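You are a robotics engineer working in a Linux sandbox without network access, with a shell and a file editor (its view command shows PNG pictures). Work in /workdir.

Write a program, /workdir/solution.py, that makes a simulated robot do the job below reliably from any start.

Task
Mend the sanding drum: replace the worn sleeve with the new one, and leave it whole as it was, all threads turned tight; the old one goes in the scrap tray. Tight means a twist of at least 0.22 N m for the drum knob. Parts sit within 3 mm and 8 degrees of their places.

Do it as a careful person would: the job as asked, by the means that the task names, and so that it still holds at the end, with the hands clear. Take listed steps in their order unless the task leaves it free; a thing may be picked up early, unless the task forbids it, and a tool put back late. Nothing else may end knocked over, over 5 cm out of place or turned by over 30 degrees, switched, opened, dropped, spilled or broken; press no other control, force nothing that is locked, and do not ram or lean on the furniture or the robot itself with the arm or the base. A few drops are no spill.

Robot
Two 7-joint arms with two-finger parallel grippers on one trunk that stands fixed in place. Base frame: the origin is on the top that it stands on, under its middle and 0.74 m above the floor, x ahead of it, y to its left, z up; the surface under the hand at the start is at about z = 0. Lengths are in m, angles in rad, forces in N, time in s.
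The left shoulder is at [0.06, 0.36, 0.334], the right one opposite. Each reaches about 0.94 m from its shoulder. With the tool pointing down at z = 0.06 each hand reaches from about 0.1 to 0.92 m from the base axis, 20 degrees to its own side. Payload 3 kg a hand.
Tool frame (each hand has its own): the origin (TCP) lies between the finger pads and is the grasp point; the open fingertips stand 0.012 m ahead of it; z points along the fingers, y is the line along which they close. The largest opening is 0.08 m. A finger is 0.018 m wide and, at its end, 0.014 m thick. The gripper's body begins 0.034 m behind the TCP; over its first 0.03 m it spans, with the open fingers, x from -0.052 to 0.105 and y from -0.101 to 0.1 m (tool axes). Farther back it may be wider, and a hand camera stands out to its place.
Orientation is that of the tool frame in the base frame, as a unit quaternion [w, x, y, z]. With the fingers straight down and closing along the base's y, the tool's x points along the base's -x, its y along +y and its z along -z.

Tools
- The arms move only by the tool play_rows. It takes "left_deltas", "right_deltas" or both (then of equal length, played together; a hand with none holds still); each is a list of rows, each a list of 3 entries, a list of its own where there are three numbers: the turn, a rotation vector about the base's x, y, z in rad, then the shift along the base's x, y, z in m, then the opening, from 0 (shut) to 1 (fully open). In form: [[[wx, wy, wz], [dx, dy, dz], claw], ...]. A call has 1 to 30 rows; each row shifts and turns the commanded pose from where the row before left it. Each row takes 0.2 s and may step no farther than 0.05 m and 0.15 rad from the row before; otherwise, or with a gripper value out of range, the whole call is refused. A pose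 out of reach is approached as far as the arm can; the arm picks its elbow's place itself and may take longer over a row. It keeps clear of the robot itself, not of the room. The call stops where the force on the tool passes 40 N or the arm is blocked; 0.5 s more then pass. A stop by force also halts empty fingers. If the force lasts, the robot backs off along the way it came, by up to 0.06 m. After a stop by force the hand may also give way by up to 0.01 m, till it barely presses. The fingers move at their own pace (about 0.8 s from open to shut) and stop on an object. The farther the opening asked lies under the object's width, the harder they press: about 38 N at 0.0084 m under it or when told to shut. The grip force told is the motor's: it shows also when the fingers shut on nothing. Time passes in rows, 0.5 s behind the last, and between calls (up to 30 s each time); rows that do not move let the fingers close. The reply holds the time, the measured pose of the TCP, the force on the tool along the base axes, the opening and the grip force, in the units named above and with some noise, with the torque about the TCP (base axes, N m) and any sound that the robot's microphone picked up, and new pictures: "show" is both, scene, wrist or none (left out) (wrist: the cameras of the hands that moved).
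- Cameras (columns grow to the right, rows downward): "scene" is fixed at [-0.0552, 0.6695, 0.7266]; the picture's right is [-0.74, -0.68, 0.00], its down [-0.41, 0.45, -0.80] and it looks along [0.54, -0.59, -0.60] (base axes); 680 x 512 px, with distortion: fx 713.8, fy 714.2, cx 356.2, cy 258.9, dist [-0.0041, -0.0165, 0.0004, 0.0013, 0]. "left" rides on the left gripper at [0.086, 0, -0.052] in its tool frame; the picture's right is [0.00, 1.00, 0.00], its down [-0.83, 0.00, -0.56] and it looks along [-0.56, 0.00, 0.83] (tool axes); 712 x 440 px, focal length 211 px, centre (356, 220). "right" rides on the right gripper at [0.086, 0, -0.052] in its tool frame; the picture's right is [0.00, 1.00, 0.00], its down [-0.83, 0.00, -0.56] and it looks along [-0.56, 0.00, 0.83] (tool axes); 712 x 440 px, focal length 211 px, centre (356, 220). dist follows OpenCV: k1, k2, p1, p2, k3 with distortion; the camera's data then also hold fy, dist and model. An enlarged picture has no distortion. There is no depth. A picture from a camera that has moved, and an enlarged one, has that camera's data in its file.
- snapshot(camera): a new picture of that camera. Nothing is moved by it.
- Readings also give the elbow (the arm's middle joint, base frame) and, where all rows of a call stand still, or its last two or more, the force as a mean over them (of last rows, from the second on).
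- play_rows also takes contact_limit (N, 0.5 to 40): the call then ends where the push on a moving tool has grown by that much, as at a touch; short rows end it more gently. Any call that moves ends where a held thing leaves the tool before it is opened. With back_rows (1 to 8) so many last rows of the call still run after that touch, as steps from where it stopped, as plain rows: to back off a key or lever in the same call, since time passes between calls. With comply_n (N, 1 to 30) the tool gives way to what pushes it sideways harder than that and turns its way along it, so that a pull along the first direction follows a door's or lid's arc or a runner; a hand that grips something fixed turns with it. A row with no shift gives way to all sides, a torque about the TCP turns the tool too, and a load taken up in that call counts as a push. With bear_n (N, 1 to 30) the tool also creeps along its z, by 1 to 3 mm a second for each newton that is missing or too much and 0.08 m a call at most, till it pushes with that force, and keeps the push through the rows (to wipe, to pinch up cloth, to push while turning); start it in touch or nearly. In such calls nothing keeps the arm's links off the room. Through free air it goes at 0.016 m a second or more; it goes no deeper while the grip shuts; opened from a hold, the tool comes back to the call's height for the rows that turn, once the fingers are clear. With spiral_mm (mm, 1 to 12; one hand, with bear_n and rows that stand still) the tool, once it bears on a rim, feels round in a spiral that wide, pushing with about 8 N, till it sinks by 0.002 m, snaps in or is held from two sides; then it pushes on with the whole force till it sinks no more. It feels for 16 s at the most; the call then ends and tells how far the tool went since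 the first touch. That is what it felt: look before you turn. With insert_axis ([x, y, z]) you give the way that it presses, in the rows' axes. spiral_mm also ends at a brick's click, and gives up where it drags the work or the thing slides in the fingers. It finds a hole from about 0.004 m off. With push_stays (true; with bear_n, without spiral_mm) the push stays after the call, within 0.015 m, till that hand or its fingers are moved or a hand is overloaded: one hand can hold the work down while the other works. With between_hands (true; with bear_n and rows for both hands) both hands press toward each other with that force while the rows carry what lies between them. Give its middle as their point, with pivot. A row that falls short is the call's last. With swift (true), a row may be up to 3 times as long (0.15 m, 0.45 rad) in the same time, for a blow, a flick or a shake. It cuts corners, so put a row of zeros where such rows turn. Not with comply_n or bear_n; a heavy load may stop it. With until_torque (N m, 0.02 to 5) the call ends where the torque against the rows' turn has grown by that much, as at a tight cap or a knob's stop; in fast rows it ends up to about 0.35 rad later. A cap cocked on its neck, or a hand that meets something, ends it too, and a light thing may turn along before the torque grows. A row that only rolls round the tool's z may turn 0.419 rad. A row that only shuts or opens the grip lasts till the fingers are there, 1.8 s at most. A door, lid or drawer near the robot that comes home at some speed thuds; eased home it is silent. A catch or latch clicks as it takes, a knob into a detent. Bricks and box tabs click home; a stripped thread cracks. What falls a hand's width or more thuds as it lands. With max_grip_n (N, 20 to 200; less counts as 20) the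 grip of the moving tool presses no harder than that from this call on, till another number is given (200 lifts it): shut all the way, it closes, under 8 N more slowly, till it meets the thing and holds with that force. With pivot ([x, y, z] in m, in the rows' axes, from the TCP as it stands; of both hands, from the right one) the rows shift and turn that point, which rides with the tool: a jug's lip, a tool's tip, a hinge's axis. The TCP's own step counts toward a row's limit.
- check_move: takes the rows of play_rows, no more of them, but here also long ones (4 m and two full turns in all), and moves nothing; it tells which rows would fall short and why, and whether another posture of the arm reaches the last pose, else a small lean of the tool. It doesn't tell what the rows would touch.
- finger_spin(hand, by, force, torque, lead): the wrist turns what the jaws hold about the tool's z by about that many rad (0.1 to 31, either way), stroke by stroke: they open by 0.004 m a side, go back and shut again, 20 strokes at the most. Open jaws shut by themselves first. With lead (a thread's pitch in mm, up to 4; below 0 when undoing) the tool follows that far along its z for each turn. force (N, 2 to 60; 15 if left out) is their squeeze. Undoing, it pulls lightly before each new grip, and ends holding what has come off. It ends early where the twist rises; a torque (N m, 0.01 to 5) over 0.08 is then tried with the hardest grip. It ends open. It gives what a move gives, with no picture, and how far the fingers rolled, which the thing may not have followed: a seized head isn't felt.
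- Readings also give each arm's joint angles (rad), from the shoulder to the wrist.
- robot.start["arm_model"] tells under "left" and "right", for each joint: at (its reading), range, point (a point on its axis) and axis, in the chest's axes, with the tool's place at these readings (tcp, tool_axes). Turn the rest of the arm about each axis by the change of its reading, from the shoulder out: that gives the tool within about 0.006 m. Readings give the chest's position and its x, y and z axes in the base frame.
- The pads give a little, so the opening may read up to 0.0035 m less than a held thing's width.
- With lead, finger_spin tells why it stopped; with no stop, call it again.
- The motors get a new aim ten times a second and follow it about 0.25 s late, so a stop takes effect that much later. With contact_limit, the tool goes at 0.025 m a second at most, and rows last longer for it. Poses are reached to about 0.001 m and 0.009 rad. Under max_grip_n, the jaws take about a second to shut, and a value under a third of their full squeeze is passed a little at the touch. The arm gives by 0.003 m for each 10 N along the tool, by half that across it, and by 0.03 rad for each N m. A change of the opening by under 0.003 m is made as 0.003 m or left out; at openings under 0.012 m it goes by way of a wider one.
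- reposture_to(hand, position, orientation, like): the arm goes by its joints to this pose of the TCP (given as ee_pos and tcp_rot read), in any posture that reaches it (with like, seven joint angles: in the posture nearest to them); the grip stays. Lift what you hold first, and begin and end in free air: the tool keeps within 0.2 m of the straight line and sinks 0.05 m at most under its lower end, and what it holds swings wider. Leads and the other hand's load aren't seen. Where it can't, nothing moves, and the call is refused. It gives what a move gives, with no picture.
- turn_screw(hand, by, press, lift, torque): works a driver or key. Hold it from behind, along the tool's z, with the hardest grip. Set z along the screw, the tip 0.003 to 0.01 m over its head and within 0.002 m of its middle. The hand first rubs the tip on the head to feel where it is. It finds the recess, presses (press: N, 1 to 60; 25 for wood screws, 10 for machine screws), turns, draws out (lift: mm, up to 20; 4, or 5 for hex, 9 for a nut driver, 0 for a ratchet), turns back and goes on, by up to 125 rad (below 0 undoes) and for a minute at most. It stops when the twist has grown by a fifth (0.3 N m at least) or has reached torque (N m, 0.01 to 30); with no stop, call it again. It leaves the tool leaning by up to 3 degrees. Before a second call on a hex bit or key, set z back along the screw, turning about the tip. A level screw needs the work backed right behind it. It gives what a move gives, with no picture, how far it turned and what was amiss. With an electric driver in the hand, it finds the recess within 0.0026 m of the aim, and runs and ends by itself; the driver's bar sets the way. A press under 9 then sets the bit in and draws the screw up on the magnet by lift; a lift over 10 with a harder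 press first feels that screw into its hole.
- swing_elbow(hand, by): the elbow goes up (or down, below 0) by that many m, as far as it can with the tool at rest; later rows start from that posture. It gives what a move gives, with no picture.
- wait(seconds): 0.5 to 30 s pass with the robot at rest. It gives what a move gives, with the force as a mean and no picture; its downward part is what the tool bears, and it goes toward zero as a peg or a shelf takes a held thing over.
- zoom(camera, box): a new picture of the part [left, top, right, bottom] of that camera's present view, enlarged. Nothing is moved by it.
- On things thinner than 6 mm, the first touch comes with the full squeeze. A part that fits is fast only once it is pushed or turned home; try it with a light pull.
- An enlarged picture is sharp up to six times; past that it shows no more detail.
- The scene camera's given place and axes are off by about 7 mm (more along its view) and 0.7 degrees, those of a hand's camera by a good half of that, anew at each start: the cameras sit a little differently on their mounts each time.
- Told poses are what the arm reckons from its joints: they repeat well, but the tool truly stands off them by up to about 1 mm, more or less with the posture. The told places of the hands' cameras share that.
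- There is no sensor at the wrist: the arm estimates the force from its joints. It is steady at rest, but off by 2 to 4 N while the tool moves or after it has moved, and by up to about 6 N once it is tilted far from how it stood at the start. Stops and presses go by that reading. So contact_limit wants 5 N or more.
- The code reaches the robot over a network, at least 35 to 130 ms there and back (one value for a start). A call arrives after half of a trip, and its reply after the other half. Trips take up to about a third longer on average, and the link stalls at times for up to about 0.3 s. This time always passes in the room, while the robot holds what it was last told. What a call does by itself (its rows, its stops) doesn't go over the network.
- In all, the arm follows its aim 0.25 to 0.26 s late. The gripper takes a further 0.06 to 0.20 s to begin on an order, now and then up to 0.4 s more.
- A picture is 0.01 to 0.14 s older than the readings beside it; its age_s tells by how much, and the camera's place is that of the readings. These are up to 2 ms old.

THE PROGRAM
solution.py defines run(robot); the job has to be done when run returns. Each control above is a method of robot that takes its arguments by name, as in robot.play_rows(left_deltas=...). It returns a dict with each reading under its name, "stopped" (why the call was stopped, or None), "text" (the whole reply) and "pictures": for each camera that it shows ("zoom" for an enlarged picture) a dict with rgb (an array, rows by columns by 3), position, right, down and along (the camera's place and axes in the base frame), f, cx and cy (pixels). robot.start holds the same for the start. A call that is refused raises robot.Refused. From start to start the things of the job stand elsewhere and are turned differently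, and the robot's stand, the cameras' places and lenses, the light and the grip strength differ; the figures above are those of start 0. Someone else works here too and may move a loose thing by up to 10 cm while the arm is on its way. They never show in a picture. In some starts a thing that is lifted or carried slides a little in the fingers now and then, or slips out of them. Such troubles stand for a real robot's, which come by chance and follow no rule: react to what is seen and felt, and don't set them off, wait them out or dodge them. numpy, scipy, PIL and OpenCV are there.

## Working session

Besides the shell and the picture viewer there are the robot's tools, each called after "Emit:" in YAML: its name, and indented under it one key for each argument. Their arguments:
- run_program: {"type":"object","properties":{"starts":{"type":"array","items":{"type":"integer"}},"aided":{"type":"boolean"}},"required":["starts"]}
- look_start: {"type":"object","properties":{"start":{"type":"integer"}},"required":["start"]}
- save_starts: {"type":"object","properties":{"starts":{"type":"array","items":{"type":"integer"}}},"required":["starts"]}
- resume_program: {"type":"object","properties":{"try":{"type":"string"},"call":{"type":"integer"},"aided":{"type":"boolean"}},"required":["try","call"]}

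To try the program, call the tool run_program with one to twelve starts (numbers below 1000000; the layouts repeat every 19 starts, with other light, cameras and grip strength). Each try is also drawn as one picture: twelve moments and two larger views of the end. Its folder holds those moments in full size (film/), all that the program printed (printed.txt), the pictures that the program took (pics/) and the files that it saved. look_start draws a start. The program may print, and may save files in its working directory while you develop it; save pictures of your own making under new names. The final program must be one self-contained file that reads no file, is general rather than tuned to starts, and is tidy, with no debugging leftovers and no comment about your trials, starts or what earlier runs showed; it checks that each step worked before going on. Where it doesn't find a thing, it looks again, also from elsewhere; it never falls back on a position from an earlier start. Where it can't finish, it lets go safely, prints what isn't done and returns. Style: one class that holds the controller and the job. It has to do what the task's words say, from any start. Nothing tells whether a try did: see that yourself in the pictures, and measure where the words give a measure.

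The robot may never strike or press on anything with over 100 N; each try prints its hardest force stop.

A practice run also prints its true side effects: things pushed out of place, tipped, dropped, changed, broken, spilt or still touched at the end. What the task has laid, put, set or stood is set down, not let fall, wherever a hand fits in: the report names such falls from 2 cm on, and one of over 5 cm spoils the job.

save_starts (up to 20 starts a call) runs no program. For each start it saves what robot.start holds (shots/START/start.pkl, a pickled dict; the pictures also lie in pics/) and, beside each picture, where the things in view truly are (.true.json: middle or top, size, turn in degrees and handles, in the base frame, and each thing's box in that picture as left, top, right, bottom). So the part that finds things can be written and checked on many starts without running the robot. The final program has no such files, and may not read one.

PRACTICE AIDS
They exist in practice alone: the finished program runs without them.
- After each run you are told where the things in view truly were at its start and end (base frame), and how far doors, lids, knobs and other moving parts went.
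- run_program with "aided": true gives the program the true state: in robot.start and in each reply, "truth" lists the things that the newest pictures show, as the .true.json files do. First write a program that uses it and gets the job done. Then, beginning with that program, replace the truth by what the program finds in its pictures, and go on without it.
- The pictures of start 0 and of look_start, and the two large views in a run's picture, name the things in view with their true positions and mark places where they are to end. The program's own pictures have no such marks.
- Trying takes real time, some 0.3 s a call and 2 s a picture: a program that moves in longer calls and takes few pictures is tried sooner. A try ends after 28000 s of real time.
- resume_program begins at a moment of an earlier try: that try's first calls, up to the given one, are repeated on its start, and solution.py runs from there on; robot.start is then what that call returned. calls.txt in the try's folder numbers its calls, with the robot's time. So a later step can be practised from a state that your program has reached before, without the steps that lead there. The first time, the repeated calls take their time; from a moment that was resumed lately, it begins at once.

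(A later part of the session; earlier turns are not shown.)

```bash
cd /workdir; python3 -c "
import json,glob
for s in range(19):
    things={}
    for c in ['scene','left','right']:
        d=json.load(open(f'shots/{s}/pics/000_{c}.true.json'))
        print(s,c,type(d), len(d)) if s==0 else None
    print(s, json.dumps(json.load(open(f'shots/{s}/pics/000_scene.true.json'))))
"
```

```text
0 scene <class 'dict'> 2
0 left <class 'dict'> 2
0 right <class 'dict'> 2
0 {"time_s": 0.0, "things": [{"name": "sanding drum", "centre": [0.337, 0.106, 0.075], "size": [0.17, 0.11, 0.15], "yaw": -105.0, "tilt": 0, "foot_top_z": [0.0, 0.15], "box": [356, 322, 500, 426]}, {"name": "new sleeve", "centre": [0.43, 0.374, 0.047], "size": [0.043, 0.043, 0.076], "yaw": -113.0, "tilt": 0, "foot_top_z": [0.009, 0.085], "box": [208, 399, 252, 469]}, {"name": "clamp disc", "centre": [0.337, 0.106, 0.132], "size": [0.044, 0.044, 0.008], "yaw": -105.0, "tilt": 0, "foot_top_z": [0.128, 0.136], "box": [416, 291, 451, 316]}, {"name": "drum knob", "centre": [0.337, 0.106, 0.154], "size": [0.039, 0.037, 0.037], "yaw": -105.0, "tilt": 0, "foot_top_z": [0.136, 0.173], "box": [419, 267, 451, 305]}, {"name": "worn sleeve", "centre": [0.337, 0.106, 0.09], "size": [0.043, 0.043, 0.076], "yaw": -105.0, "tilt": 0, "foot_top_z": [0.052, 0.128], "box": [415, 308, 450, 359]}, {"name": "scrap tray", "top": [0.329, -0.14, 0.004], "size": [0.14, 0.11], "yaw": 90.0}, {"name": "spares board", "centre": [0.343, 0.373, 0.012], "size": [0.16, 0.16, 0.024], "yaw": -116.0, "tilt": 0, "foot_top_z": [0.0, 0.024], "box": [201, 423, 375, 532]}, {"name": "leaflet", "centre": [0.571, -0.002, 0.133], "size": [0.42, 0.193, 0.265], "yaw": -98.0, "tilt": 0, "foot_top_z": [0.0, 0.265], "box": [215, 72, 486, 360]}, {"name": "scrap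 tray", "centre": [0.329, -0.14, 0.018], "size": [0.15, 0.12, 0.035], "yaw": -90.0, "tilt": 0, "foot_top_z": [0.0, 0.035], "box": [471, 238, 587, 328]}]}
1 {"time_s": 0.0, "things": [{"name": "sanding drum", "centre": [0.311, -0.015, 0.075], "size": [0.17, 0.11, 0.15], "yaw": -76.0, "tilt": 0, "foot_top_z": [0.0, 0.15], "box": [389, 309, 430, 327]}, {"name": "new sleeve", "centre": [0.333, 0.236, 0.047], "size": [0.043, 0.043, 0.076], "yaw": 69.0, "tilt": 0, "foot_top_z": [0.009, 0.085], "box": [312, 372, 340, 427]}, {"name": "clamp disc", "centre": [0.311, -0.015, 0.132], "size": [0.044, 0.044, 0.008], "yaw": -76.0, "tilt": 0, "foot_top_z": [0.128, 0.136], "box": [405, 278, 430, 294]}, {"name": "drum knob", "centre": [0.311, -0.015, 0.154], "size": [0.039, 0.037, 0.037], "yaw": -76.0, "tilt": 0, "foot_top_z": [0.136, 0.173], "box": [407, 260, 430, 286]}, {"name": "worn sleeve", "centre": [0.311, -0.015, 0.09], "size": [0.043, 0.043, 0.076], "yaw": -76.0, "tilt": 0, "foot_top_z": [0.052, 0.128], "box": [404, 289, 429, 322]}, {"name": "scrap tray", "top": [0.299, -0.303, 0.004], "size": [0.14, 0.11], "yaw": 73.0}, {"name": "leaflet", "centre": [0.541, 0.077, 0.133], "size": [0.42, 0.193, 0.265], "yaw": -99.0, "tilt": 0, "foot_top_z": [0.0, 0.265], "box": [154, 160, 394, 410]}, {"name": "scrap tray", "centre": [0.299, -0.303, 0.018], "size": [0.15, 0.12, 0.035], "yaw": -107.0, "tilt": 0, "foot_top_z": [0.0, 0.035], "box": [441, 241, 495, 287]}]}
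2 {"time_s": 0.0, "things": [{"name": "sanding drum", "centre": [0.261, -0.011, 0.075], "size": [0.17, 0.11, 0.15], "yaw": -113.0, "tilt": 0, "foot_top_z": [0.0, 0.15], "box": [268, 245, 357, 344]}, {"name": "new sleeve", "centre": [0.427, 0.171, 0.021], "size": [0.043, 0.043, 0.076], "yaw": -87.0, "tilt": 90, "foot_top_z": [-0.007, 0.05], "box": [351, 162, 406, 198]}, {"name": "clamp disc", "centre": [0.261, -0.011, 0.132], "size": [0.044, 0.044, 0.008], "yaw": -113.0, "tilt": 0, "foot_top_z": [0.128, 0.136], "box": [294, 219, 328, 243]}, {"name": "drum knob", "centre": [0.261, -0.011, 0.154], "size": [0.039, 0.037, 0.037], "yaw": -113.0, "tilt": 0, "foot_top_z": [0.136, 0.173], "box": [295, 195, 325, 232]}, {"name": "worn sleeve", "centre": [0.261, -0.011, 0.09], "size": [0.043, 0.043, 0.076], "yaw": -113.0, "tilt": 0, "foot_top_z": [0.052, 0.128], "box": [296, 234, 329, 283]}, {"name": "scrap tray", "top": [0.319, -0.254, 0.004], "size": [0.14, 0.11], "yaw": 97.0}, {"name": "leaflet", "centre": [0.551, -0.088, 0.133], "size": [0.42, 0.193, 0.265], "yaw": -88.0, "tilt": 0, "foot_top_z": [0.0, 0.265], "box": [401, 37, 717, 422]}, {"name": "scrap tray", "centre": [0.319, -0.254, 0.018], "size": [0.15, 0.12, 0.035], "yaw": -83.0, "tilt": 0, "foot_top_z": [0.0, 0.035], "box": [353, 348, 501, 497]}, {"name": "spares board", "centre": [0.276, 0.224, 0.012], "size": [0.16, 0.16, 0.024], "yaw": -83.0, "tilt": 0, "foot_top_z": [0.0, 0.024], "box": [216, 146, 345, 237]}]}
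3 {"time_s": 0.0, "things": [{"name": "sanding drum", "centre": [0.33, 0.022, 0.075], "size": [0.17, 0.11, 0.15], "yaw": -111.0, "tilt": 0, "foot_top_z": [0.0, 0.15], "box": [334, 294, 422, 357]}, {"name": "new sleeve", "centre": [0.293, 0.261, 0.047], "size": [0.043, 0.043, 0.076], "yaw": -169.0, "tilt": 0, "foot_top_z": [0.009, 0.085], "box": [313, 221, 338, 269]}, {"name": "clamp disc", "centre": [0.33, 0.022, 0.132], "size": [0.044, 0.044, 0.008], "yaw": -111.0, "tilt": 0, "foot_top_z": [0.128, 0.136], "box": [365, 234, 397, 250]}, {"name": "drum knob", "centre": [0.33, 0.022, 0.154], "size": [0.039, 0.037, 0.037], "yaw": -111.0, "tilt": 0, "foot_top_z": [0.136, 0.173], "box": [367, 209, 395, 241]}, {"name": "worn sleeve", "centre": [0.33, 0.022, 0.09], "size": [0.043, 0.043, 0.076], "yaw": -111.0, "tilt": 0, "foot_top_z": [0.052, 0.128], "box": [366, 246, 396, 301]}, {"name": "scrap tray", "top": [0.343, -0.244, 0.004], "size": [0.14, 0.11], "yaw": 88.0}, {"name": "scrap tray", "centre": [0.343, -0.244, 0.018], "size": [0.15, 0.12, 0.035], "yaw": -92.0, "tilt": 0, "foot_top_z": [0.0, 0.035], "box": [387, 367, 535, 484]}, {"name": "leaflet", "centre": [0.563, 0.036, 0.133], "size": [0.42, 0.193, 0.265], "yaw": -84.0, "tilt": 0, "foot_top_z": [0.0, 0.265], "box": [414, 111, 685, 387]}]}
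4 {"time_s": 0.0, "things": [{"name": "sanding drum", "centre": [0.274, 0.143, 0.075], "size": [0.17, 0.11, 0.15], "yaw": -139.0, "tilt": 0, "foot_top_z": [0.0, 0.15], "box": [227, 250, 351, 350]}, {"name": "new sleeve", "centre": [0.366, 0.205, 0.021], "size": [0.043, 0.043, 0.076], "yaw": 34.0, "tilt": 90, "foot_top_z": [-0.006, 0.049], "box": [307, 222, 363, 267]}, {"name": "clamp disc", "centre": [0.274, 0.143, 0.132], "size": [0.044, 0.044, 0.008], "yaw": -139.0, "tilt": 0, "foot_top_z": [0.128, 0.136], "box": [268, 221, 302, 245]}, {"name": "drum knob", "centre": [0.274, 0.143, 0.154], "size": [0.039, 0.037, 0.037], "yaw": -139.0, "tilt": 0, "foot_top_z": [0.136, 0.173], "box": [268, 200, 298, 235]}, {"name": "worn sleeve", "centre": [0.274, 0.143, 0.09], "size": [0.043, 0.043, 0.076], "yaw": -139.0, "tilt": 0, "foot_top_z": [0.052, 0.128], "box": [270, 238, 303, 284]}, {"name": "scrap tray", "top": [0.353, -0.139, 0.004], "size": [0.14, 0.11], "yaw": 68.0}, {"name": "leaflet", "centre": [0.575, 0.018, 0.133], "size": [0.42, 0.193, 0.265], "yaw": -86.0, "tilt": 0, "foot_top_z": [0.0, 0.265], "box": [390, 65, 709, 441]}, {"name": "scrap tray", "centre": [0.353, -0.139, 0.018], "size": [0.15, 0.12, 0.035], "yaw": -112.0, "tilt": 0, "foot_top_z": [0.0, 0.035], "box": [370, 372, 476, 494]}, {"name": "spares board", "centre": [0.332, 0.362, 0.012], "size": [0.16, 0.16, 0.024], "yaw": -80.0, "tilt": 0, "foot_top_z": [0.0, 0.024], "box": [223, 157, 350, 243]}]}
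5 {"time_s": 0.0, "things": [{"name": "sanding drum", "centre": [0.388, 0.079, 0.075], "size": [0.17, 0.11, 0.15], "yaw": -102.0, "tilt": 0, "foot_top_z": [0.0, 0.15], "box": [214, 289, 355, 387]}, {"name": "new sleeve", "centre": [0.387, 0.348, 0.047], "size": [0.043, 0.043, 0.076], "yaw": 150.0, "tilt": 0, "foot_top_z": [0.009, 0.085], "box": [144, 417, 195, 497]}, {"name": "clamp disc", "centre": [0.388, 0.079, 0.132], "size": [0.044, 0.044, 0.008], "yaw": -102.0, "tilt": 0, "foot_top_z": [0.128, 0.136], "box": [264, 246, 299, 270]}, {"name": "drum knob", "centre": [0.388, 0.079, 0.154], "size": [0.039, 0.037, 0.037], "yaw": -102.0, "tilt": 0, "foot_top_z": [0.136, 0.173], "box": [264, 222, 297, 259]}, {"name": "worn sleeve", "centre": [0.388, 0.079, 0.09], "size": [0.043, 0.043, 0.076], "yaw": -102.0, "tilt": 0, "foot_top_z": [0.052, 0.128], "box": [265, 262, 301, 317]}, {"name": "scrap tray", "top": [0.324, -0.197, 0.004], "size": [0.14, 0.11], "yaw": 69.0}, {"name": "spares board", "centre": [0.314, 0.315, 0.012], "size": [0.16, 0.16, 0.024], "yaw": -76.0, "tilt": 0, "foot_top_z": [0.0, 0.024], "box": [152, 417, 335, 532]}, {"name": "scrap tray", "centre": [0.324, -0.197, 0.018], "size": [0.15, 0.12, 0.035], "yaw": -111.0, "tilt": 0, "foot_top_z": [0.0, 0.035], "box": [341, 199, 454, 277]}, {"name": "leaflet", "centre": [0.6, 0.061, 0.133], "size": [0.42, 0.193, 0.265], "yaw": -89.0, "tilt": 0, "foot_top_z": [0.0, 0.265], "box": [-4, 98, 278, 407]}]}
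6 {"time_s": 0.0, "things": [{"name": "sanding drum", "centre": [0.273, -0.043, 0.075], "size": [0.17, 0.11, 0.15], "yaw": -135.0, "tilt": 0, "foot_top_z": [0.0, 0.15], "box": [299, 271, 372, 353]}, {"name": "new sleeve", "centre": [0.483, 0.25, 0.021], "size": [0.043, 0.043, 0.076], "yaw": 98.0, "tilt": 90, "foot_top_z": [-0.008, 0.051], "box": [342, 167, 383, 197]}, {"name": "clamp disc", "centre": [0.273, -0.043, 0.132], "size": [0.044, 0.044, 0.008], "yaw": -135.0, "tilt": 0, "foot_top_z": [0.128, 0.136], "box": [309, 241, 337, 261]}, {"name": "drum knob", "centre": [0.273, -0.043, 0.154], "size": [0.039, 0.037, 0.037], "yaw": -135.0, "tilt": 0, "foot_top_z": [0.136, 0.173], "box": [309, 221, 336, 251]}, {"name": "worn sleeve", "centre": [0.273, -0.043, 0.09], "size": [0.043, 0.043, 0.076], "yaw": -135.0, "tilt": 0, "foot_top_z": [0.052, 0.128], "box": [310, 255, 337, 296]}, {"name": "scrap tray", "top": [0.354, -0.359, 0.004], "size": [0.14, 0.11], "yaw": 84.0}, {"name": "leaflet", "centre": [0.6, -0.196, 0.133], "size": [0.42, 0.193, 0.265], "yaw": -87.0, "tilt": 0, "foot_top_z": [0.0, 0.265], "box": [422, 159, 717, 425]}, {"name": "scrap tray", "centre": [0.354, -0.359, 0.018], "size": [0.15, 0.12, 0.035], "yaw": -96.0, "tilt": 0, "foot_top_z": [0.0, 0.035], "box": [410, 373, 538, 498]}, {"name": "spares board", "centre": [0.344, 0.208, 0.012], "size": [0.16, 0.16, 0.024], "yaw": -82.0, "tilt": 0, "foot_top_z": [0.0, 0.024], "box": [255, 183, 364, 253]}]}
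7 {"time_s": 0.0, "things": [{"name": "sanding drum", "centre": [0.274, 0.002, 0.075], "size": [0.17, 0.11, 0.15], "yaw": -114.0, "tilt": 0, "foot_top_z": [0.0, 0.15], "box": [298, 244, 371, 298]}, {"name": "new sleeve", "centre": [0.314, 0.285, 0.047], "size": [0.043, 0.043, 0.076], "yaw": -149.0, "tilt": 0, "foot_top_z": [0.009, 0.085], "box": [212, 248, 238, 274]}, {"name": "clamp disc", "centre": [0.274, 0.002, 0.132], "size": [0.044, 0.044, 0.008], "yaw": -114.0, "tilt": 0, "foot_top_z": [0.128, 0.136], "box": [324, 244, 342, 259]}, {"name": "drum knob", "centre": [0.274, 0.002, 0.154], "size": [0.039, 0.037, 0.037], "yaw": -114.0, "tilt": 0, "foot_top_z": [0.136, 0.173], "box": [324, 234, 340, 253]}, {"name": "worn sleeve", "centre": [0.274, 0.002, 0.09], "size": [0.043, 0.043, 0.076], "yaw": -114.0, "tilt": 0, "foot_top_z": [0.052, 0.128], "box": [325, 253, 343, 271]}, {"name": "scrap tray", "top": [0.266, -0.315, 0.004], "size": [0.14, 0.11], "yaw": 85.0}, {"name": "leaflet", "centre": [0.535, -0.031, 0.133], "size": [0.42, 0.193, 0.265], "yaw": -90.0, "tilt": 0, "foot_top_z": [0.0, 0.265], "box": [245, 105, 415, 225]}, {"name": "spares board", "centre": [0.253, 0.264, 0.012], "size": [0.16, 0.16, 0.024], "yaw": -92.0, "tilt": 0, "foot_top_z": [0.0, 0.024], "box": [204, 258, 269, 320]}, {"name": "scrap tray", "centre": [0.266, -0.315, 0.018], "size": [0.15, 0.12, 0.035], "yaw": -95.0, "tilt": 0, "foot_top_z": [0.0, 0.035], "box": [421, 237, 484, 282]}]}
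8 {"time_s": 0.0, "things": [{"name": "sanding drum", "centre": [0.336, -0.021, 0.075], "size": [0.17, 0.11, 0.15], "yaw": -111.0, "tilt": 0, "foot_top_z": [0.0, 0.15], "box": [343, 298, 422, 383]}, {"name": "new sleeve", "centre": [0.399, 0.265, 0.047], "size": [0.043, 0.043, 0.076], "yaw": -118.0, "tilt": 0, "foot_top_z": [0.009, 0.085], "box": [335, 190, 358, 237]}, {"name": "clamp disc", "centre": [0.336, -0.021, 0.132], "size": [0.044, 0.044, 0.008], "yaw": -111.0, "tilt": 0, "foot_top_z": [0.128, 0.136], "box": [366, 264, 397, 286]}, {"name": "drum knob", "centre": [0.336, -0.021, 0.154], "size": [0.039, 0.037, 0.037], "yaw": -111.0, "tilt": 0, "foot_top_z": [0.136, 0.173], "box": [369, 242, 396, 276]}, {"name": "worn sleeve", "centre": [0.336, -0.021, 0.09], "size": [0.043, 0.043, 0.076], "yaw": -111.0, "tilt": 0, "foot_top_z": [0.052, 0.128], "box": [366, 279, 396, 325]}, {"name": "scrap tray", "top": [0.34, -0.226, 0.004], "size": [0.14, 0.11], "yaw": 106.0}, {"name": "scrap tray", "centre": [0.34, -0.226, 0.018], "size": [0.15, 0.12, 0.035], "yaw": -74.0, "tilt": 0, "foot_top_z": [0.0, 0.035], "box": [378, 372, 526, 508]}, {"name": "leaflet", "centre": [0.651, 0.067, 0.133], "size": [0.42, 0.193, 0.265], "yaw": -92.0, "tilt": 0, "foot_top_z": [0.0, 0.265], "box": [418, 116, 674, 354]}, {"name": "spares board", "centre": [0.413, 0.269, 0.012], "size": [0.16, 0.16, 0.024], "yaw": -107.0, "tilt": 0, "foot_top_z": [0.0, 0.024], "box": [308, 203, 400, 259]}]}
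9 {"time_s": 0.0, "things": [{"name": "sanding drum", "centre": [0.245, 0.001, 0.075], "size": [0.17, 0.11, 0.15], "yaw": -104.0, "tilt": 0, "foot_top_z": [0.0, 0.15], "box": [287, 290, 351, 354]}, {"name": "new sleeve", "centre": [0.393, 0.222, 0.047], "size": [0.043, 0.043, 0.076], "yaw": -7.0, "tilt": 0, "foot_top_z": [0.009, 0.085], "box": [345, 209, 366, 250]}, {"name": "clamp disc", "centre": [0.245, 0.001, 0.132], "size": [0.044, 0.044, 0.008], "yaw": -104.0, "tilt": 0, "foot_top_z": [0.128, 0.136], "box": [303, 258, 328, 275]}, {"name": "drum knob", "centre": [0.245, 0.001, 0.154], "size": [0.039, 0.037, 0.037], "yaw": -104.0, "tilt": 0, "foot_top_z": [0.136, 0.173], "box": [304, 240, 326, 267]}, {"name": "worn sleeve", "centre": [0.245, 0.001, 0.09], "size": [0.043, 0.043, 0.076], "yaw": -104.0, "tilt": 0, "foot_top_z": [0.052, 0.128], "box": [303, 271, 328, 310]}, {"name": "scrap tray", "top": [0.326, -0.218, 0.004], "size": [0.14, 0.11], "yaw": 77.0}, {"name": "leaflet", "centre": [0.572, -0.003, 0.133], "size": [0.42, 0.193, 0.265], "yaw": -85.0, "tilt": 0, "foot_top_z": [0.0, 0.265], "box": [388, 134, 598, 373]}, {"name": "scrap tray", "centre": [0.326, -0.218, 0.018], "size": [0.15, 0.12, 0.035], "yaw": -103.0, "tilt": 0, "foot_top_z": [0.0, 0.035], "box": [361, 348, 449, 432]}, {"name": "spares board", "centre": [0.338, 0.231, 0.012], "size": [0.16, 0.16, 0.024], "yaw": -88.0, "tilt": 0, "foot_top_z": [0.0, 0.024], "box": [283, 223, 378, 275]}]}
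10 {"time_s": 0.0, "things": [{"name": "sanding drum", "centre": [0.319, 0.012, 0.075], "size": [0.17, 0.11, 0.15], "yaw": -85.0, "tilt": 0, "foot_top_z": [0.0, 0.15], "box": [331, 290, 438, 352]}, {"name": "new sleeve", "centre": [0.345, 0.246, 0.047], "size": [0.043, 0.043, 0.076], "yaw": 28.0, "tilt": 0, "foot_top_z": [0.009, 0.085], "box": [354, 221, 377, 268]}, {"name": "clamp disc", "centre": [0.319, 0.012, 0.132], "size": [0.044, 0.044, 0.008], "yaw": -85.0, "tilt": 0, "foot_top_z": [0.128, 0.136], "box": [368, 233, 399, 247]}, {"name": "drum knob", "centre": [0.319, 0.012, 0.154], "size": [0.039, 0.037, 0.037], "yaw": -85.0, "tilt": 0, "foot_top_z": [0.136, 0.173], "box": [370, 209, 398, 239]}, {"name": "worn sleeve", "centre": [0.319, 0.012, 0.09], "size": [0.043, 0.043, 0.076], "yaw": -85.0, "tilt": 0, "foot_top_z": [0.052, 0.128], "box": [368, 244, 398, 296]}, {"name": "scrap tray", "top": [0.305, -0.278, 0.004], "size": [0.14, 0.11], "yaw": 76.0}, {"name": "spares board", "centre": [0.312, 0.232, 0.012], "size": [0.16, 0.16, 0.024], "yaw": -103.0, "tilt": 0, "foot_top_z": [0.0, 0.024], "box": [301, 252, 368, 290]}, {"name": "leaflet", "centre": [0.574, 0.097, 0.133], "size": [0.42, 0.193, 0.265], "yaw": -84.0, "tilt": 0, "foot_top_z": [0.0, 0.265], "box": [414, 117, 655, 354]}, {"name": "scrap tray", "centre": [0.305, -0.278, 0.018], "size": [0.15, 0.12, 0.035], "yaw": -104.0, "tilt": 0, "foot_top_z": [0.0, 0.035], "box": [378, 372, 502, 482]}]}
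11 {"time_s": 0.0, "things": [{"name": "sanding drum", "centre": [0.369, -0.077, 0.075], "size": [0.17, 0.11, 0.15], "yaw": -58.0, "tilt": 0, "foot_top_z": [0.0, 0.15], "box": [276, 258, 412, 344]}, {"name": "new sleeve", "centre": [0.366, 0.094, 0.021], "size": [0.043, 0.043, 0.076], "yaw": -157.0, "tilt": 90, "foot_top_z": [-0.008, 0.051], "box": [253, 210, 308, 252]}, {"name": "clamp disc", "centre": [0.369, -0.077, 0.132], "size": [0.044, 0.044, 0.008], "yaw": -58.0, "tilt": 0, "foot_top_z": [0.128, 0.136], "box": [327, 226, 360, 249]}, {"name": "drum knob", "centre": [0.369, -0.077, 0.154], "size": [0.039, 0.037, 0.037], "yaw": -58.0, "tilt": 0, "foot_top_z": [0.136, 0.173], "box": [329, 203, 357, 238]}, {"name": "worn sleeve", "centre": [0.369, -0.077, 0.09], "size": [0.043, 0.043, 0.076], "yaw": -58.0, "tilt": 0, "foot_top_z": [0.052, 0.128], "box": [328, 242, 359, 288]}, {"name": "scrap tray", "top": [0.296, -0.313, 0.004], "size": [0.14, 0.11], "yaw": 78.0}, {"name": "scrap tray", "centre": [0.296, -0.313, 0.018], "size": [0.15, 0.12, 0.035], "yaw": -102.0, "tilt": 0, "foot_top_z": [0.0, 0.035], "box": [341, 366, 483, 509]}, {"name": "leaflet", "centre": [0.6, -0.007, 0.133], "size": [0.42, 0.193, 0.265], "yaw": -90.0, "tilt": 0, "foot_top_z": [0.0, 0.265], "box": [314, 16, 569, 318]}, {"name": "spares board", "centre": [0.301, 0.242, 0.012], "size": [0.16, 0.16, 0.024], "yaw": -111.0, "tilt": 0, "foot_top_z": [0.0, 0.024], "box": [149, 170, 254, 249]}]}
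12 {"time_s": 0.0, "things": [{"name": "sanding drum", "centre": [0.235, 0.035, 0.075], "size": [0.17, 0.11, 0.15], "yaw": -73.0, "tilt": 0, "foot_top_z": [0.0, 0.15], "box": [313, 263, 383, 314]}, {"name": "new sleeve", "centre": [0.341, 0.09, 0.021], "size": [0.043, 0.043, 0.076], "yaw": -127.0, "tilt": 90, "foot_top_z": [-0.004, 0.047], "box": [316, 234, 345, 263]}, {"name": "clamp disc", "centre": [0.235, 0.035, 0.132], "size": [0.044, 0.044, 0.008], "yaw": -73.0, "tilt": 0, "foot_top_z": [0.128, 0.136], "box": [338, 263, 356, 278]}, {"name": "drum knob", "centre": [0.235, 0.035, 0.154], "size": [0.039, 0.037, 0.037], "yaw": -73.0, "tilt": 0, "foot_top_z": [0.136, 0.173], "box": [338, 254, 355, 272]}, {"name": "worn sleeve", "centre": [0.235, 0.035, 0.09], "size": [0.043, 0.043, 0.076], "yaw": -73.0, "tilt": 0, "foot_top_z": [0.052, 0.128], "box": [339, 274, 355, 289]}, {"name": "scrap tray", "top": [0.333, -0.227, 0.004], "size": [0.14, 0.11], "yaw": 103.0}, {"name": "leaflet", "centre": [0.535, 0.068, 0.133], "size": [0.42, 0.193, 0.265], "yaw": -92.0, "tilt": 0, "foot_top_z": [0.0, 0.265], "box": [264, 112, 423, 230]}, {"name": "spares board", "centre": [0.299, 0.284, 0.012], "size": [0.16, 0.16, 0.024], "yaw": -96.0, "tilt": 0, "foot_top_z": [0.0, 0.024], "box": [224, 231, 296, 292]}, {"name": "scrap tray", "centre": [0.333, -0.227, 0.018], "size": [0.15, 0.12, 0.035], "yaw": -77.0, "tilt": 0, "foot_top_z": [0.0, 0.035], "box": [413, 234, 478, 285]}]}
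13 {"time_s": 0.0, "things": [{"name": "sanding drum", "centre": [0.301, 0.018, 0.075], "size": [0.17, 0.11, 0.15], "yaw": -25.0, "tilt": 0, "foot_top_z": [0.0, 0.15], "box": [308, 303, 414, 355]}, {"name": "new sleeve", "centre": [0.349, 0.24, 0.047], "size": [0.043, 0.043, 0.076], "yaw": -120.0, "tilt": 0, "foot_top_z": [0.009, 0.085], "box": [322, 210, 345, 257]}, {"name": "clamp disc", "centre": [0.301, 0.018, 0.132], "size": [0.044, 0.044, 0.008], "yaw": -25.0, "tilt": 0, "foot_top_z": [0.128, 0.136], "box": [344, 254, 374, 273]}, {"name": "drum knob", "centre": [0.301, 0.018, 0.154], "size": [0.039, 0.037, 0.037], "yaw": -25.0, "tilt": 0, "foot_top_z": [0.136, 0.173], "box": [345, 233, 373, 264]}, {"name": "worn sleeve", "centre": [0.301, 0.018, 0.09], "size": [0.043, 0.043, 0.076], "yaw": -25.0, "tilt": 0, "foot_top_z": [0.052, 0.128], "box": [345, 268, 373, 314]}, {"name": "scrap tray", "top": [0.309, -0.229, 0.004], "size": [0.14, 0.11], "yaw": 54.0}, {"name": "scrap tray", "centre": [0.309, -0.229, 0.018], "size": [0.15, 0.12, 0.035], "yaw": -126.0, "tilt": 0, "foot_top_z": [0.0, 0.035], "box": [413, 383, 494, 500]}, {"name": "leaflet", "centre": [0.568, 0.064, 0.133], "size": [0.42, 0.193, 0.265], "yaw": -84.0, "tilt": 0, "foot_top_z": [0.0, 0.265], "box": [378, 117, 639, 367]}, {"name": "spares board", "centre": [0.339, 0.286, 0.012], "size": [0.16, 0.16, 0.024], "yaw": -98.0, "tilt": 0, "foot_top_z": [0.0, 0.024], "box": [273, 216, 372, 273]}]}
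14 {"time_s": 0.0, "things": [{"name": "sanding drum", "centre": [0.328, -0.018, 0.075], "size": [0.17, 0.11, 0.15], "yaw": -74.0, "tilt": 0, "foot_top_z": [0.0, 0.15], "box": [226, 293, 320, 360]}, {"name": "new sleeve", "centre": [0.331, 0.235, 0.047], "size": [0.043, 0.043, 0.076], "yaw": -171.0, "tilt": 0, "foot_top_z": [0.009, 0.085], "box": [202, 221, 226, 263]}, {"name": "clamp disc", "centre": [0.328, -0.018, 0.132], "size": [0.044, 0.044, 0.008], "yaw": -74.0, "tilt": 0, "foot_top_z": [0.128, 0.136], "box": [251, 259, 276, 276]}, {"name": "drum knob", "centre": [0.328, -0.018, 0.154], "size": [0.039, 0.037, 0.037], "yaw": -74.0, "tilt": 0, "foot_top_z": [0.136, 0.173], "box": [251, 242, 274, 268]}, {"name": "worn sleeve", "centre": [0.328, -0.018, 0.09], "size": [0.043, 0.043, 0.076], "yaw": -74.0, "tilt": 0, "foot_top_z": [0.052, 0.128], "box": [251, 271, 277, 311]}, {"name": "scrap tray", "top": [0.341, -0.225, 0.004], "size": [0.14, 0.11], "yaw": 68.0}, {"name": "leaflet", "centre": [0.608, 0.035, 0.133], "size": [0.42, 0.193, 0.265], "yaw": -87.0, "tilt": 0, "foot_top_z": [0.0, 0.265], "box": [286, 112, 482, 339]}, {"name": "spares board", "centre": [0.343, 0.28, 0.012], "size": [0.16, 0.16, 0.024], "yaw": -86.0, "tilt": 0, "foot_top_z": [0.0, 0.024], "box": [179, 221, 256, 279]}]}
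15 {"time_s": 0.0, "things": [{"name": "sanding drum", "centre": [0.33, 0.008, 0.075], "size": [0.17, 0.11, 0.15], "yaw": -121.0, "tilt": 0, "foot_top_z": [0.0, 0.15], "box": [360, 275, 447, 363]}, {"name": "new sleeve", "centre": [0.319, 0.213, 0.047], "size": [0.043, 0.043, 0.076], "yaw": 20.0, "tilt": 0, "foot_top_z": [0.009, 0.085], "box": [342, 198, 367, 250]}, {"name": "clamp disc", "centre": [0.33, 0.008, 0.132], "size": [0.044, 0.044, 0.008], "yaw": -121.0, "tilt": 0, "foot_top_z": [0.128, 0.136], "box": [390, 237, 423, 258]}, {"name": "drum knob", "centre": [0.33, 0.008, 0.154], "size": [0.039, 0.037, 0.037], "yaw": -121.0, "tilt": 0, "foot_top_z": [0.136, 0.173], "box": [394, 214, 422, 248]}, {"name": "worn sleeve", "centre": [0.33, 0.008, 0.09], "size": [0.043, 0.043, 0.076], "yaw": -121.0, "tilt": 0, "foot_top_z": [0.052, 0.128], "box": [390, 251, 422, 302]}, {"name": "scrap tray", "top": [0.331, -0.22, 0.004], "size": [0.14, 0.11], "yaw": 76.0}, {"name": "leaflet", "centre": [0.58, 0.082, 0.133], "size": [0.42, 0.193, 0.265], "yaw": -88.0, "tilt": 0, "foot_top_z": [0.0, 0.265], "box": [423, 69, 690, 357]}, {"name": "spares board", "centre": [0.312, 0.268, 0.012], "size": [0.16, 0.16, 0.024], "yaw": -91.0, "tilt": 0, "foot_top_z": [0.0, 0.024], "box": [288, 199, 395, 264]}, {"name": "scrap tray", "centre": [0.331, -0.22, 0.018], "size": [0.15, 0.12, 0.035], "yaw": -104.0, "tilt": 0, "foot_top_z": [0.0, 0.035], "box": [416, 369, 541, 489]}]}
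16 {"time_s": 0.0, "things": [{"name": "sanding drum", "centre": [0.247, 0.098, 0.075], "size": [0.17, 0.11, 0.15], "yaw": -116.0, "tilt": 0, "foot_top_z": [0.0, 0.15], "box": [311, 276, 345, 347]}, {"name": "new sleeve", "centre": [0.334, 0.298, 0.047], "size": [0.043, 0.043, 0.076], "yaw": -174.0, "tilt": 0, "foot_top_z": [0.009, 0.085], "box": [309, 195, 335, 245]}, {"name": "clamp disc", "centre": [0.247, 0.098, 0.132], "size": [0.044, 0.044, 0.008], "yaw": -116.0, "tilt": 0, "foot_top_z": [0.128, 0.136], "box": [278, 222, 310, 241]}, {"name": "drum knob", "centre": [0.247, 0.098, 0.154], "size": [0.039, 0.037, 0.037], "yaw": -116.0, "tilt": 0, "foot_top_z": [0.136, 0.173], "box": [279, 198, 307, 232]}, {"name": "worn sleeve", "centre": [0.247, 0.098, 0.09], "size": [0.043, 0.043, 0.076], "yaw": -116.0, "tilt": 0, "foot_top_z": [0.052, 0.128], "box": [280, 236, 311, 276]}, {"name": "scrap tray", "top": [0.373, -0.211, 0.004], "size": [0.14, 0.11], "yaw": 81.0}, {"name": "leaflet", "centre": [0.593, 0.181, 0.133], "size": [0.42, 0.193, 0.265], "yaw": -76.0, "tilt": 0, "foot_top_z": [0.0, 0.265], "box": [374, 69, 640, 330]}, {"name": "scrap tray", "centre": [0.373, -0.211, 0.018], "size": [0.15, 0.12, 0.035], "yaw": -99.0, "tilt": 0, "foot_top_z": [0.0, 0.035], "box": [401, 366, 540, 488]}, {"name": "spares board", "centre": [0.327, 0.31, 0.012], "size": [0.16, 0.16, 0.024], "yaw": -85.0, "tilt": 0, "foot_top_z": [0.0, 0.024], "box": [262, 213, 377, 266]}]}
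17 {"time_s": 0.0, "things": [{"name": "sanding drum", "centre": [0.359, 0.028, 0.075], "size": [0.17, 0.11, 0.15], "yaw": -55.0, "tilt": 0, "foot_top_z": [0.0, 0.15], "box": [262, 322, 385, 420]}, {"name": "new sleeve", "centre": [0.315, 0.217, 0.047], "size": [0.043, 0.043, 0.076], "yaw": -171.0, "tilt": 0, "foot_top_z": [0.009, 0.085], "box": [276, 414, 322, 503]}, {"name": "clamp disc", "centre": [0.359, 0.028, 0.132], "size": [0.044, 0.044, 0.008], "yaw": -55.0, "tilt": 0, "foot_top_z": [0.128, 0.136], "box": [298, 272, 337, 296]}, {"name": "drum knob", "centre": [0.359, 0.028, 0.154], "size": [0.039, 0.037, 0.037], "yaw": -55.0, "tilt": 0, "foot_top_z": [0.136, 0.173], "box": [299, 244, 334, 284]}, {"name": "worn sleeve", "centre": [0.359, 0.028, 0.09], "size": [0.043, 0.043, 0.076], "yaw": -55.0, "tilt": 0, "foot_top_z": [0.052, 0.128], "box": [299, 288, 336, 350]}, {"name": "scrap tray", "top": [0.35, -0.241, 0.004], "size": [0.14, 0.11], "yaw": 112.0}, {"name": "scrap tray", "centre": [0.35, -0.241, 0.018], "size": [0.15, 0.12, 0.035], "yaw": -68.0, "tilt": 0, "foot_top_z": [0.0, 0.035], "box": [338, 231, 427, 299]}, {"name": "spares board", "centre": [0.299, 0.268, 0.012], "size": [0.16, 0.16, 0.024], "yaw": -77.0, "tilt": 0, "foot_top_z": [0.0, 0.024], "box": [214, 465, 385, 532]}, {"name": "leaflet", "centre": [0.605, 0.048, 0.133], "size": [0.42, 0.193, 0.265], "yaw": -89.0, "tilt": 0, "foot_top_z": [0.0, 0.265], "box": [-3, 105, 264, 481]}]}
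18 {"time_s": 0.0, "things": [{"name": "sanding drum", "centre": [0.423, 0.055, 0.075], "size": [0.17, 0.11, 0.15], "yaw": -65.0, "tilt": 0, "foot_top_z": [0.0, 0.15], "box": [268, 310, 369, 412]}, {"name": "new sleeve", "centre": [0.359, 0.174, 0.021], "size": [0.043, 0.043, 0.076], "yaw": -176.0, "tilt": 90, "foot_top_z": [-0.004, 0.046], "box": [279, 396, 343, 469]}, {"name": "clamp disc", "centre": [0.423, 0.055, 0.132], "size": [0.044, 0.044, 0.008], "yaw": -65.0, "tilt": 0, "foot_top_z": [0.128, 0.136], "box": [302, 274, 337, 299]}, {"name": "drum knob", "centre": [0.423, 0.055, 0.154], "size": [0.039, 0.037, 0.037], "yaw": -65.0, "tilt": 0, "foot_top_z": [0.136, 0.173], "box": [303, 250, 334, 288]}, {"name": "worn sleeve", "centre": [0.423, 0.055, 0.09], "size": [0.043, 0.043, 0.076], "yaw": -65.0, "tilt": 0, "foot_top_z": [0.052, 0.128], "box": [303, 291, 337, 345]}, {"name": "scrap tray", "top": [0.369, -0.168, 0.004], "size": [0.14, 0.11], "yaw": 103.0}, {"name": "scrap tray", "centre": [0.369, -0.168, 0.018], "size": [0.15, 0.12, 0.035], "yaw": -77.0, "tilt": 0, "foot_top_z": [0.0, 0.035], "box": [382, 233, 482, 323]}, {"name": "spares board", "centre": [0.35, 0.319, 0.012], "size": [0.16, 0.16, 0.024], "yaw": -88.0, "tilt": 0, "foot_top_z": [0.0, 0.024], "box": [158, 452, 345, 532]}, {"name": "leaflet", "centre": [0.636, 0.119, 0.133], "size": [0.42, 0.193, 0.265], "yaw": -94.0, "tilt": 0, "foot_top_z": [0.0, 0.265], "box": [-4, 128, 309, 466]}]}
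```

```bash
cd /workdir; mkdir -p dev; cat > dev/mont.py <<'E'
import sys,pickle,numpy as np,cv2
def mont(ims,cols):
    h=max(i.shape[0] for i in ims); w=max(i.shape[1] for i in ims)
    rows=(len(ims)+cols-1)//cols
    M=np.zeros((rows*h,cols*w,3),np.uint8)
    for k,i in enumerate(ims):
        M[k//cols*h:k//cols*h+i.shape[0],k%cols*w:k%cols*w+i.shape[1]]=i
    return M
if __name__=='__main__':
    for cam in ['scene','left','right']:
        for part,rg in enumerate([range(0,9),range(9,19)]):
            ims=[]
            for s in rg:
                im=pickle.load(open(f'shots/{s}/start.pkl','rb'))['pictures'][cam]['rgb'][:,:,::-1].copy()
                cv2.putText(im,str(s),(10,30),0,1,(0,255,255),2); ims.append(im)
            cv2.imwrite(f'dev/m_{cam}_{part}.png',mont(ims,3))
E
python3 dev/mont.py; python3 -c "
import pickle,numpy as np
for s in range(19):
    d=pickle.load(open(f'shots/{s}/start.pkl','rb'))
    p=d['pictures']
    print(s,d['left_ee_pos'],d['right_ee_pos'],d['chest position'],p['scene']['position'],p['scene']['f'],p['scene']['rgb'].shape,p['left']['f'],p['left']['rgb'].shape,p['right']['f'], 'dist' in p['left'], d['left_tcp_rot'], d['right_tcp_rot'])
"
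```

```text
0 [0.4623, 0.3878, 0.3351] [0.3357, -0.0133, 0.4227] [0.0, 0.0, 0.3341] [-0.0552  0.6695  0.7266] 713.8 (512, 680, 3) 211.1 (440, 712, 3) 211.1 False [0.0, 0.0, 1.0, 0.0] [0.0, 0.0, 1.0, -0.001]
1 [0.3216, 0.0963, 0.4282] [0.2992, -0.1528, 0.4273] [0.0, 0.0001, 0.3338] [-0.1613  0.9086  0.8078] 713.8 (512, 680, 3) 211.1 (440, 712, 3) 211.1 False [0.0, 0.0, 1.0, 0.0] [0.0, -0.002, 1.0, 0.001]
2 [0.3144, 0.1182, 0.398] [0.3145, -0.118, 0.3453] [-0.0, -0.0, 0.3339] [ 0.0814 -0.651   0.7665] 713.8 (512, 680, 3) 211.1 (440, 712, 3) 211.1 False [0.0, 0.0, 1.0, 0.0] [0.0, -0.001, 1.0, 0.0]
3 [0.5756, 0.3298, 0.3735] [0.3157, -0.1141, 0.379] [-0.0001, -0.0001, 0.334] [ 0.1016 -0.825   0.4505] 666.3 (512, 680, 3) 211.1 (440, 712, 3) 211.1 False [-0.001, -0.001, 1.0, 0.0] [0.0, -0.001, 1.0, 0.0]
4 [0.4138, 0.4494, 0.3911] [0.3352, -0.0201, 0.3627] [0.0001, -0.0, 0.334] [ 0.1173 -0.5557  0.7795] 713.8 (512, 680, 3) 211.1 (440, 712, 3) 211.1 False [0.0, -0.001, 1.0, 0.0] [0.001, -0.001, 1.0, 0.0]
5 [0.3417, 0.2277, 0.3856] [0.3342, -0.0354, 0.3664] [0.0, 0.0001, 0.3339] [0.0167 0.7427 0.6372] 713.8 (512, 680, 3) 211.1 (440, 712, 3) 211.1 False [0.001, 0.0, 1.0, 0.001] [0.0, 0.0, 1.0, 0.0]
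6 [0.3935, 0.1168, 0.3784] [0.4143, -0.2537, 0.3324] [-0.0001, -0.0002, 0.3338] [-0.0032 -0.7264  0.7567] 619.6 (512, 680, 3) 211.1 (440, 712, 3) 211.1 False [0.0, 0.0, 1.0, 0.0] [0.002, 0.001, 1.0, 0.001]
7 [0.3013, 0.1485, 0.3263] [0.3852, -0.1418, 0.3023] [-0.0001, -0.0, 0.334] [-0.0965 -0.0076  0.8835] 354.6 (512, 680, 3) 211.1 (440, 712, 3) 211.1 False [0.001, -0.002, 1.0, -0.002] [0.0, -0.001, 1.0, 0.0]
8 [0.3725, 0.1727, 0.421] [0.3842, -0.1445, 0.3464] [0.0001, 0.0001, 0.334] [ 0.0342 -0.6388  0.6694] 618.3 (512, 680, 3) 211.1 (440, 712, 3) 211.1 False [-0.002, -0.002, 1.0, 0.0] [0.0, 0.0, 1.0, 0.0]
9 [0.3793, 0.157, 0.411] [0.3906, -0.1266, 0.3424] [-0.0001, 0.0, 0.3341] [-0.0095 -0.996   0.8352] 713.8 (512, 680, 3) 211.1 (440, 712, 3) 211.1 False [0.0, 0.0, 1.0, 0.001] [0.0, 0.0, 1.0, 0.0]
10 [0.3086, 0.1324, 0.3637] [0.3183, -0.1084, 0.3824] [-0.0001, -0.0001, 0.3341] [ 0.1013 -0.842   0.4166] 642.2 (512, 680, 3) 211.1 (440, 712, 3) 211.1 False [-0.001, 0.0, 1.0, 0.001] [0.0, 0.001, 1.0, 0.0]
11 [0.3291, 0.0705, 0.3667] [0.4344, -0.3534, 0.3279] [0.0002, 0.0001, 0.334] [-0.0421 -0.6646  0.7741] 713.8 (512, 680, 3) 211.1 (440, 712, 3) 211.1 False [-0.002, -0.001, 1.0, -0.002] [0.0, -0.001, 1.0, 0.0]
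12 [0.3546, 0.2068, 0.3843] [0.3169, -0.1118, 0.3995] [0.0, -0.0001, 0.3339] [-0.0954  0.0036  0.884 ] 340.9 (512, 680, 3) 211.1 (440, 712, 3) 211.1 False [0.0, 0.0, 1.0, 0.0] [0.001, 0.0, 1.0, 0.0]
13 [0.2981, 0.1545, 0.4032] [0.3118, -0.125, 0.3664] [0.0, -0.0002, 0.3341] [-0.0099 -0.6838  0.6441] 616.3 (512, 680, 3) 211.1 (440, 712, 3) 211.1 False [0.0, -0.001, 1.0, -0.001] [0.0, 0.0, 1.0, 0.0]
14 [0.3831, 0.1469, 0.353] [0.56, -0.3184, 0.4009] [0.0, -0.0002, 0.3341] [-0.0991 -0.982   0.8369] 713.8 (512, 680, 3) 211.1 (440, 712, 3) 211.1 False [0.0, 0.0, 1.0, 0.0] [0.0, -0.001, 1.0, -0.001]
15 [0.314, 0.1215, 0.3641] [0.3111, -0.1261, 0.4042] [-0.0, 0.0, 0.3338] [ 0.046  -0.6898  0.6384] 664.3 (512, 680, 3) 211.1 (440, 712, 3) 211.1 False [0.001, -0.001, 1.0, 0.0] [0.0, 0.0, 1.0, 0.0]
16 [0.4246, 0.3693, 0.4257] [0.3357, -0.0054, 0.3862] [-0.0001, -0.0001, 0.3341] [ 0.0867 -0.7466  0.553 ] 681.3 (512, 680, 3) 211.1 (440, 712, 3) 211.1 False [0.0, 0.0, 1.0, 0.0] [0.0, 0.0, 1.0, 0.0]
17 [0.2998, 0.1512, 0.3797] [0.323, -0.0921, 0.3485] [-0.0001, -0.0001, 0.3342] [0.1229 0.7019 0.5444] 713.8 (512, 680, 3) 211.1 (440, 712, 3) 211.1 False [0.0, 0.0, 1.0, 0.0] [0.0, 0.0, 1.0, 0.0]
18 [0.3508, 0.2129, 0.4015] [0.401, -0.089, 0.3856] [-0.0, 0.0, 0.3341] [0.026  0.6181 0.7038] 713.8 (512, 680, 3) 211.1 (440, 712, 3) 211.1 False [0.0, 0.0, 1.0, 0.0] [-0.001, 0.0, 1.0, -0.001]
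```

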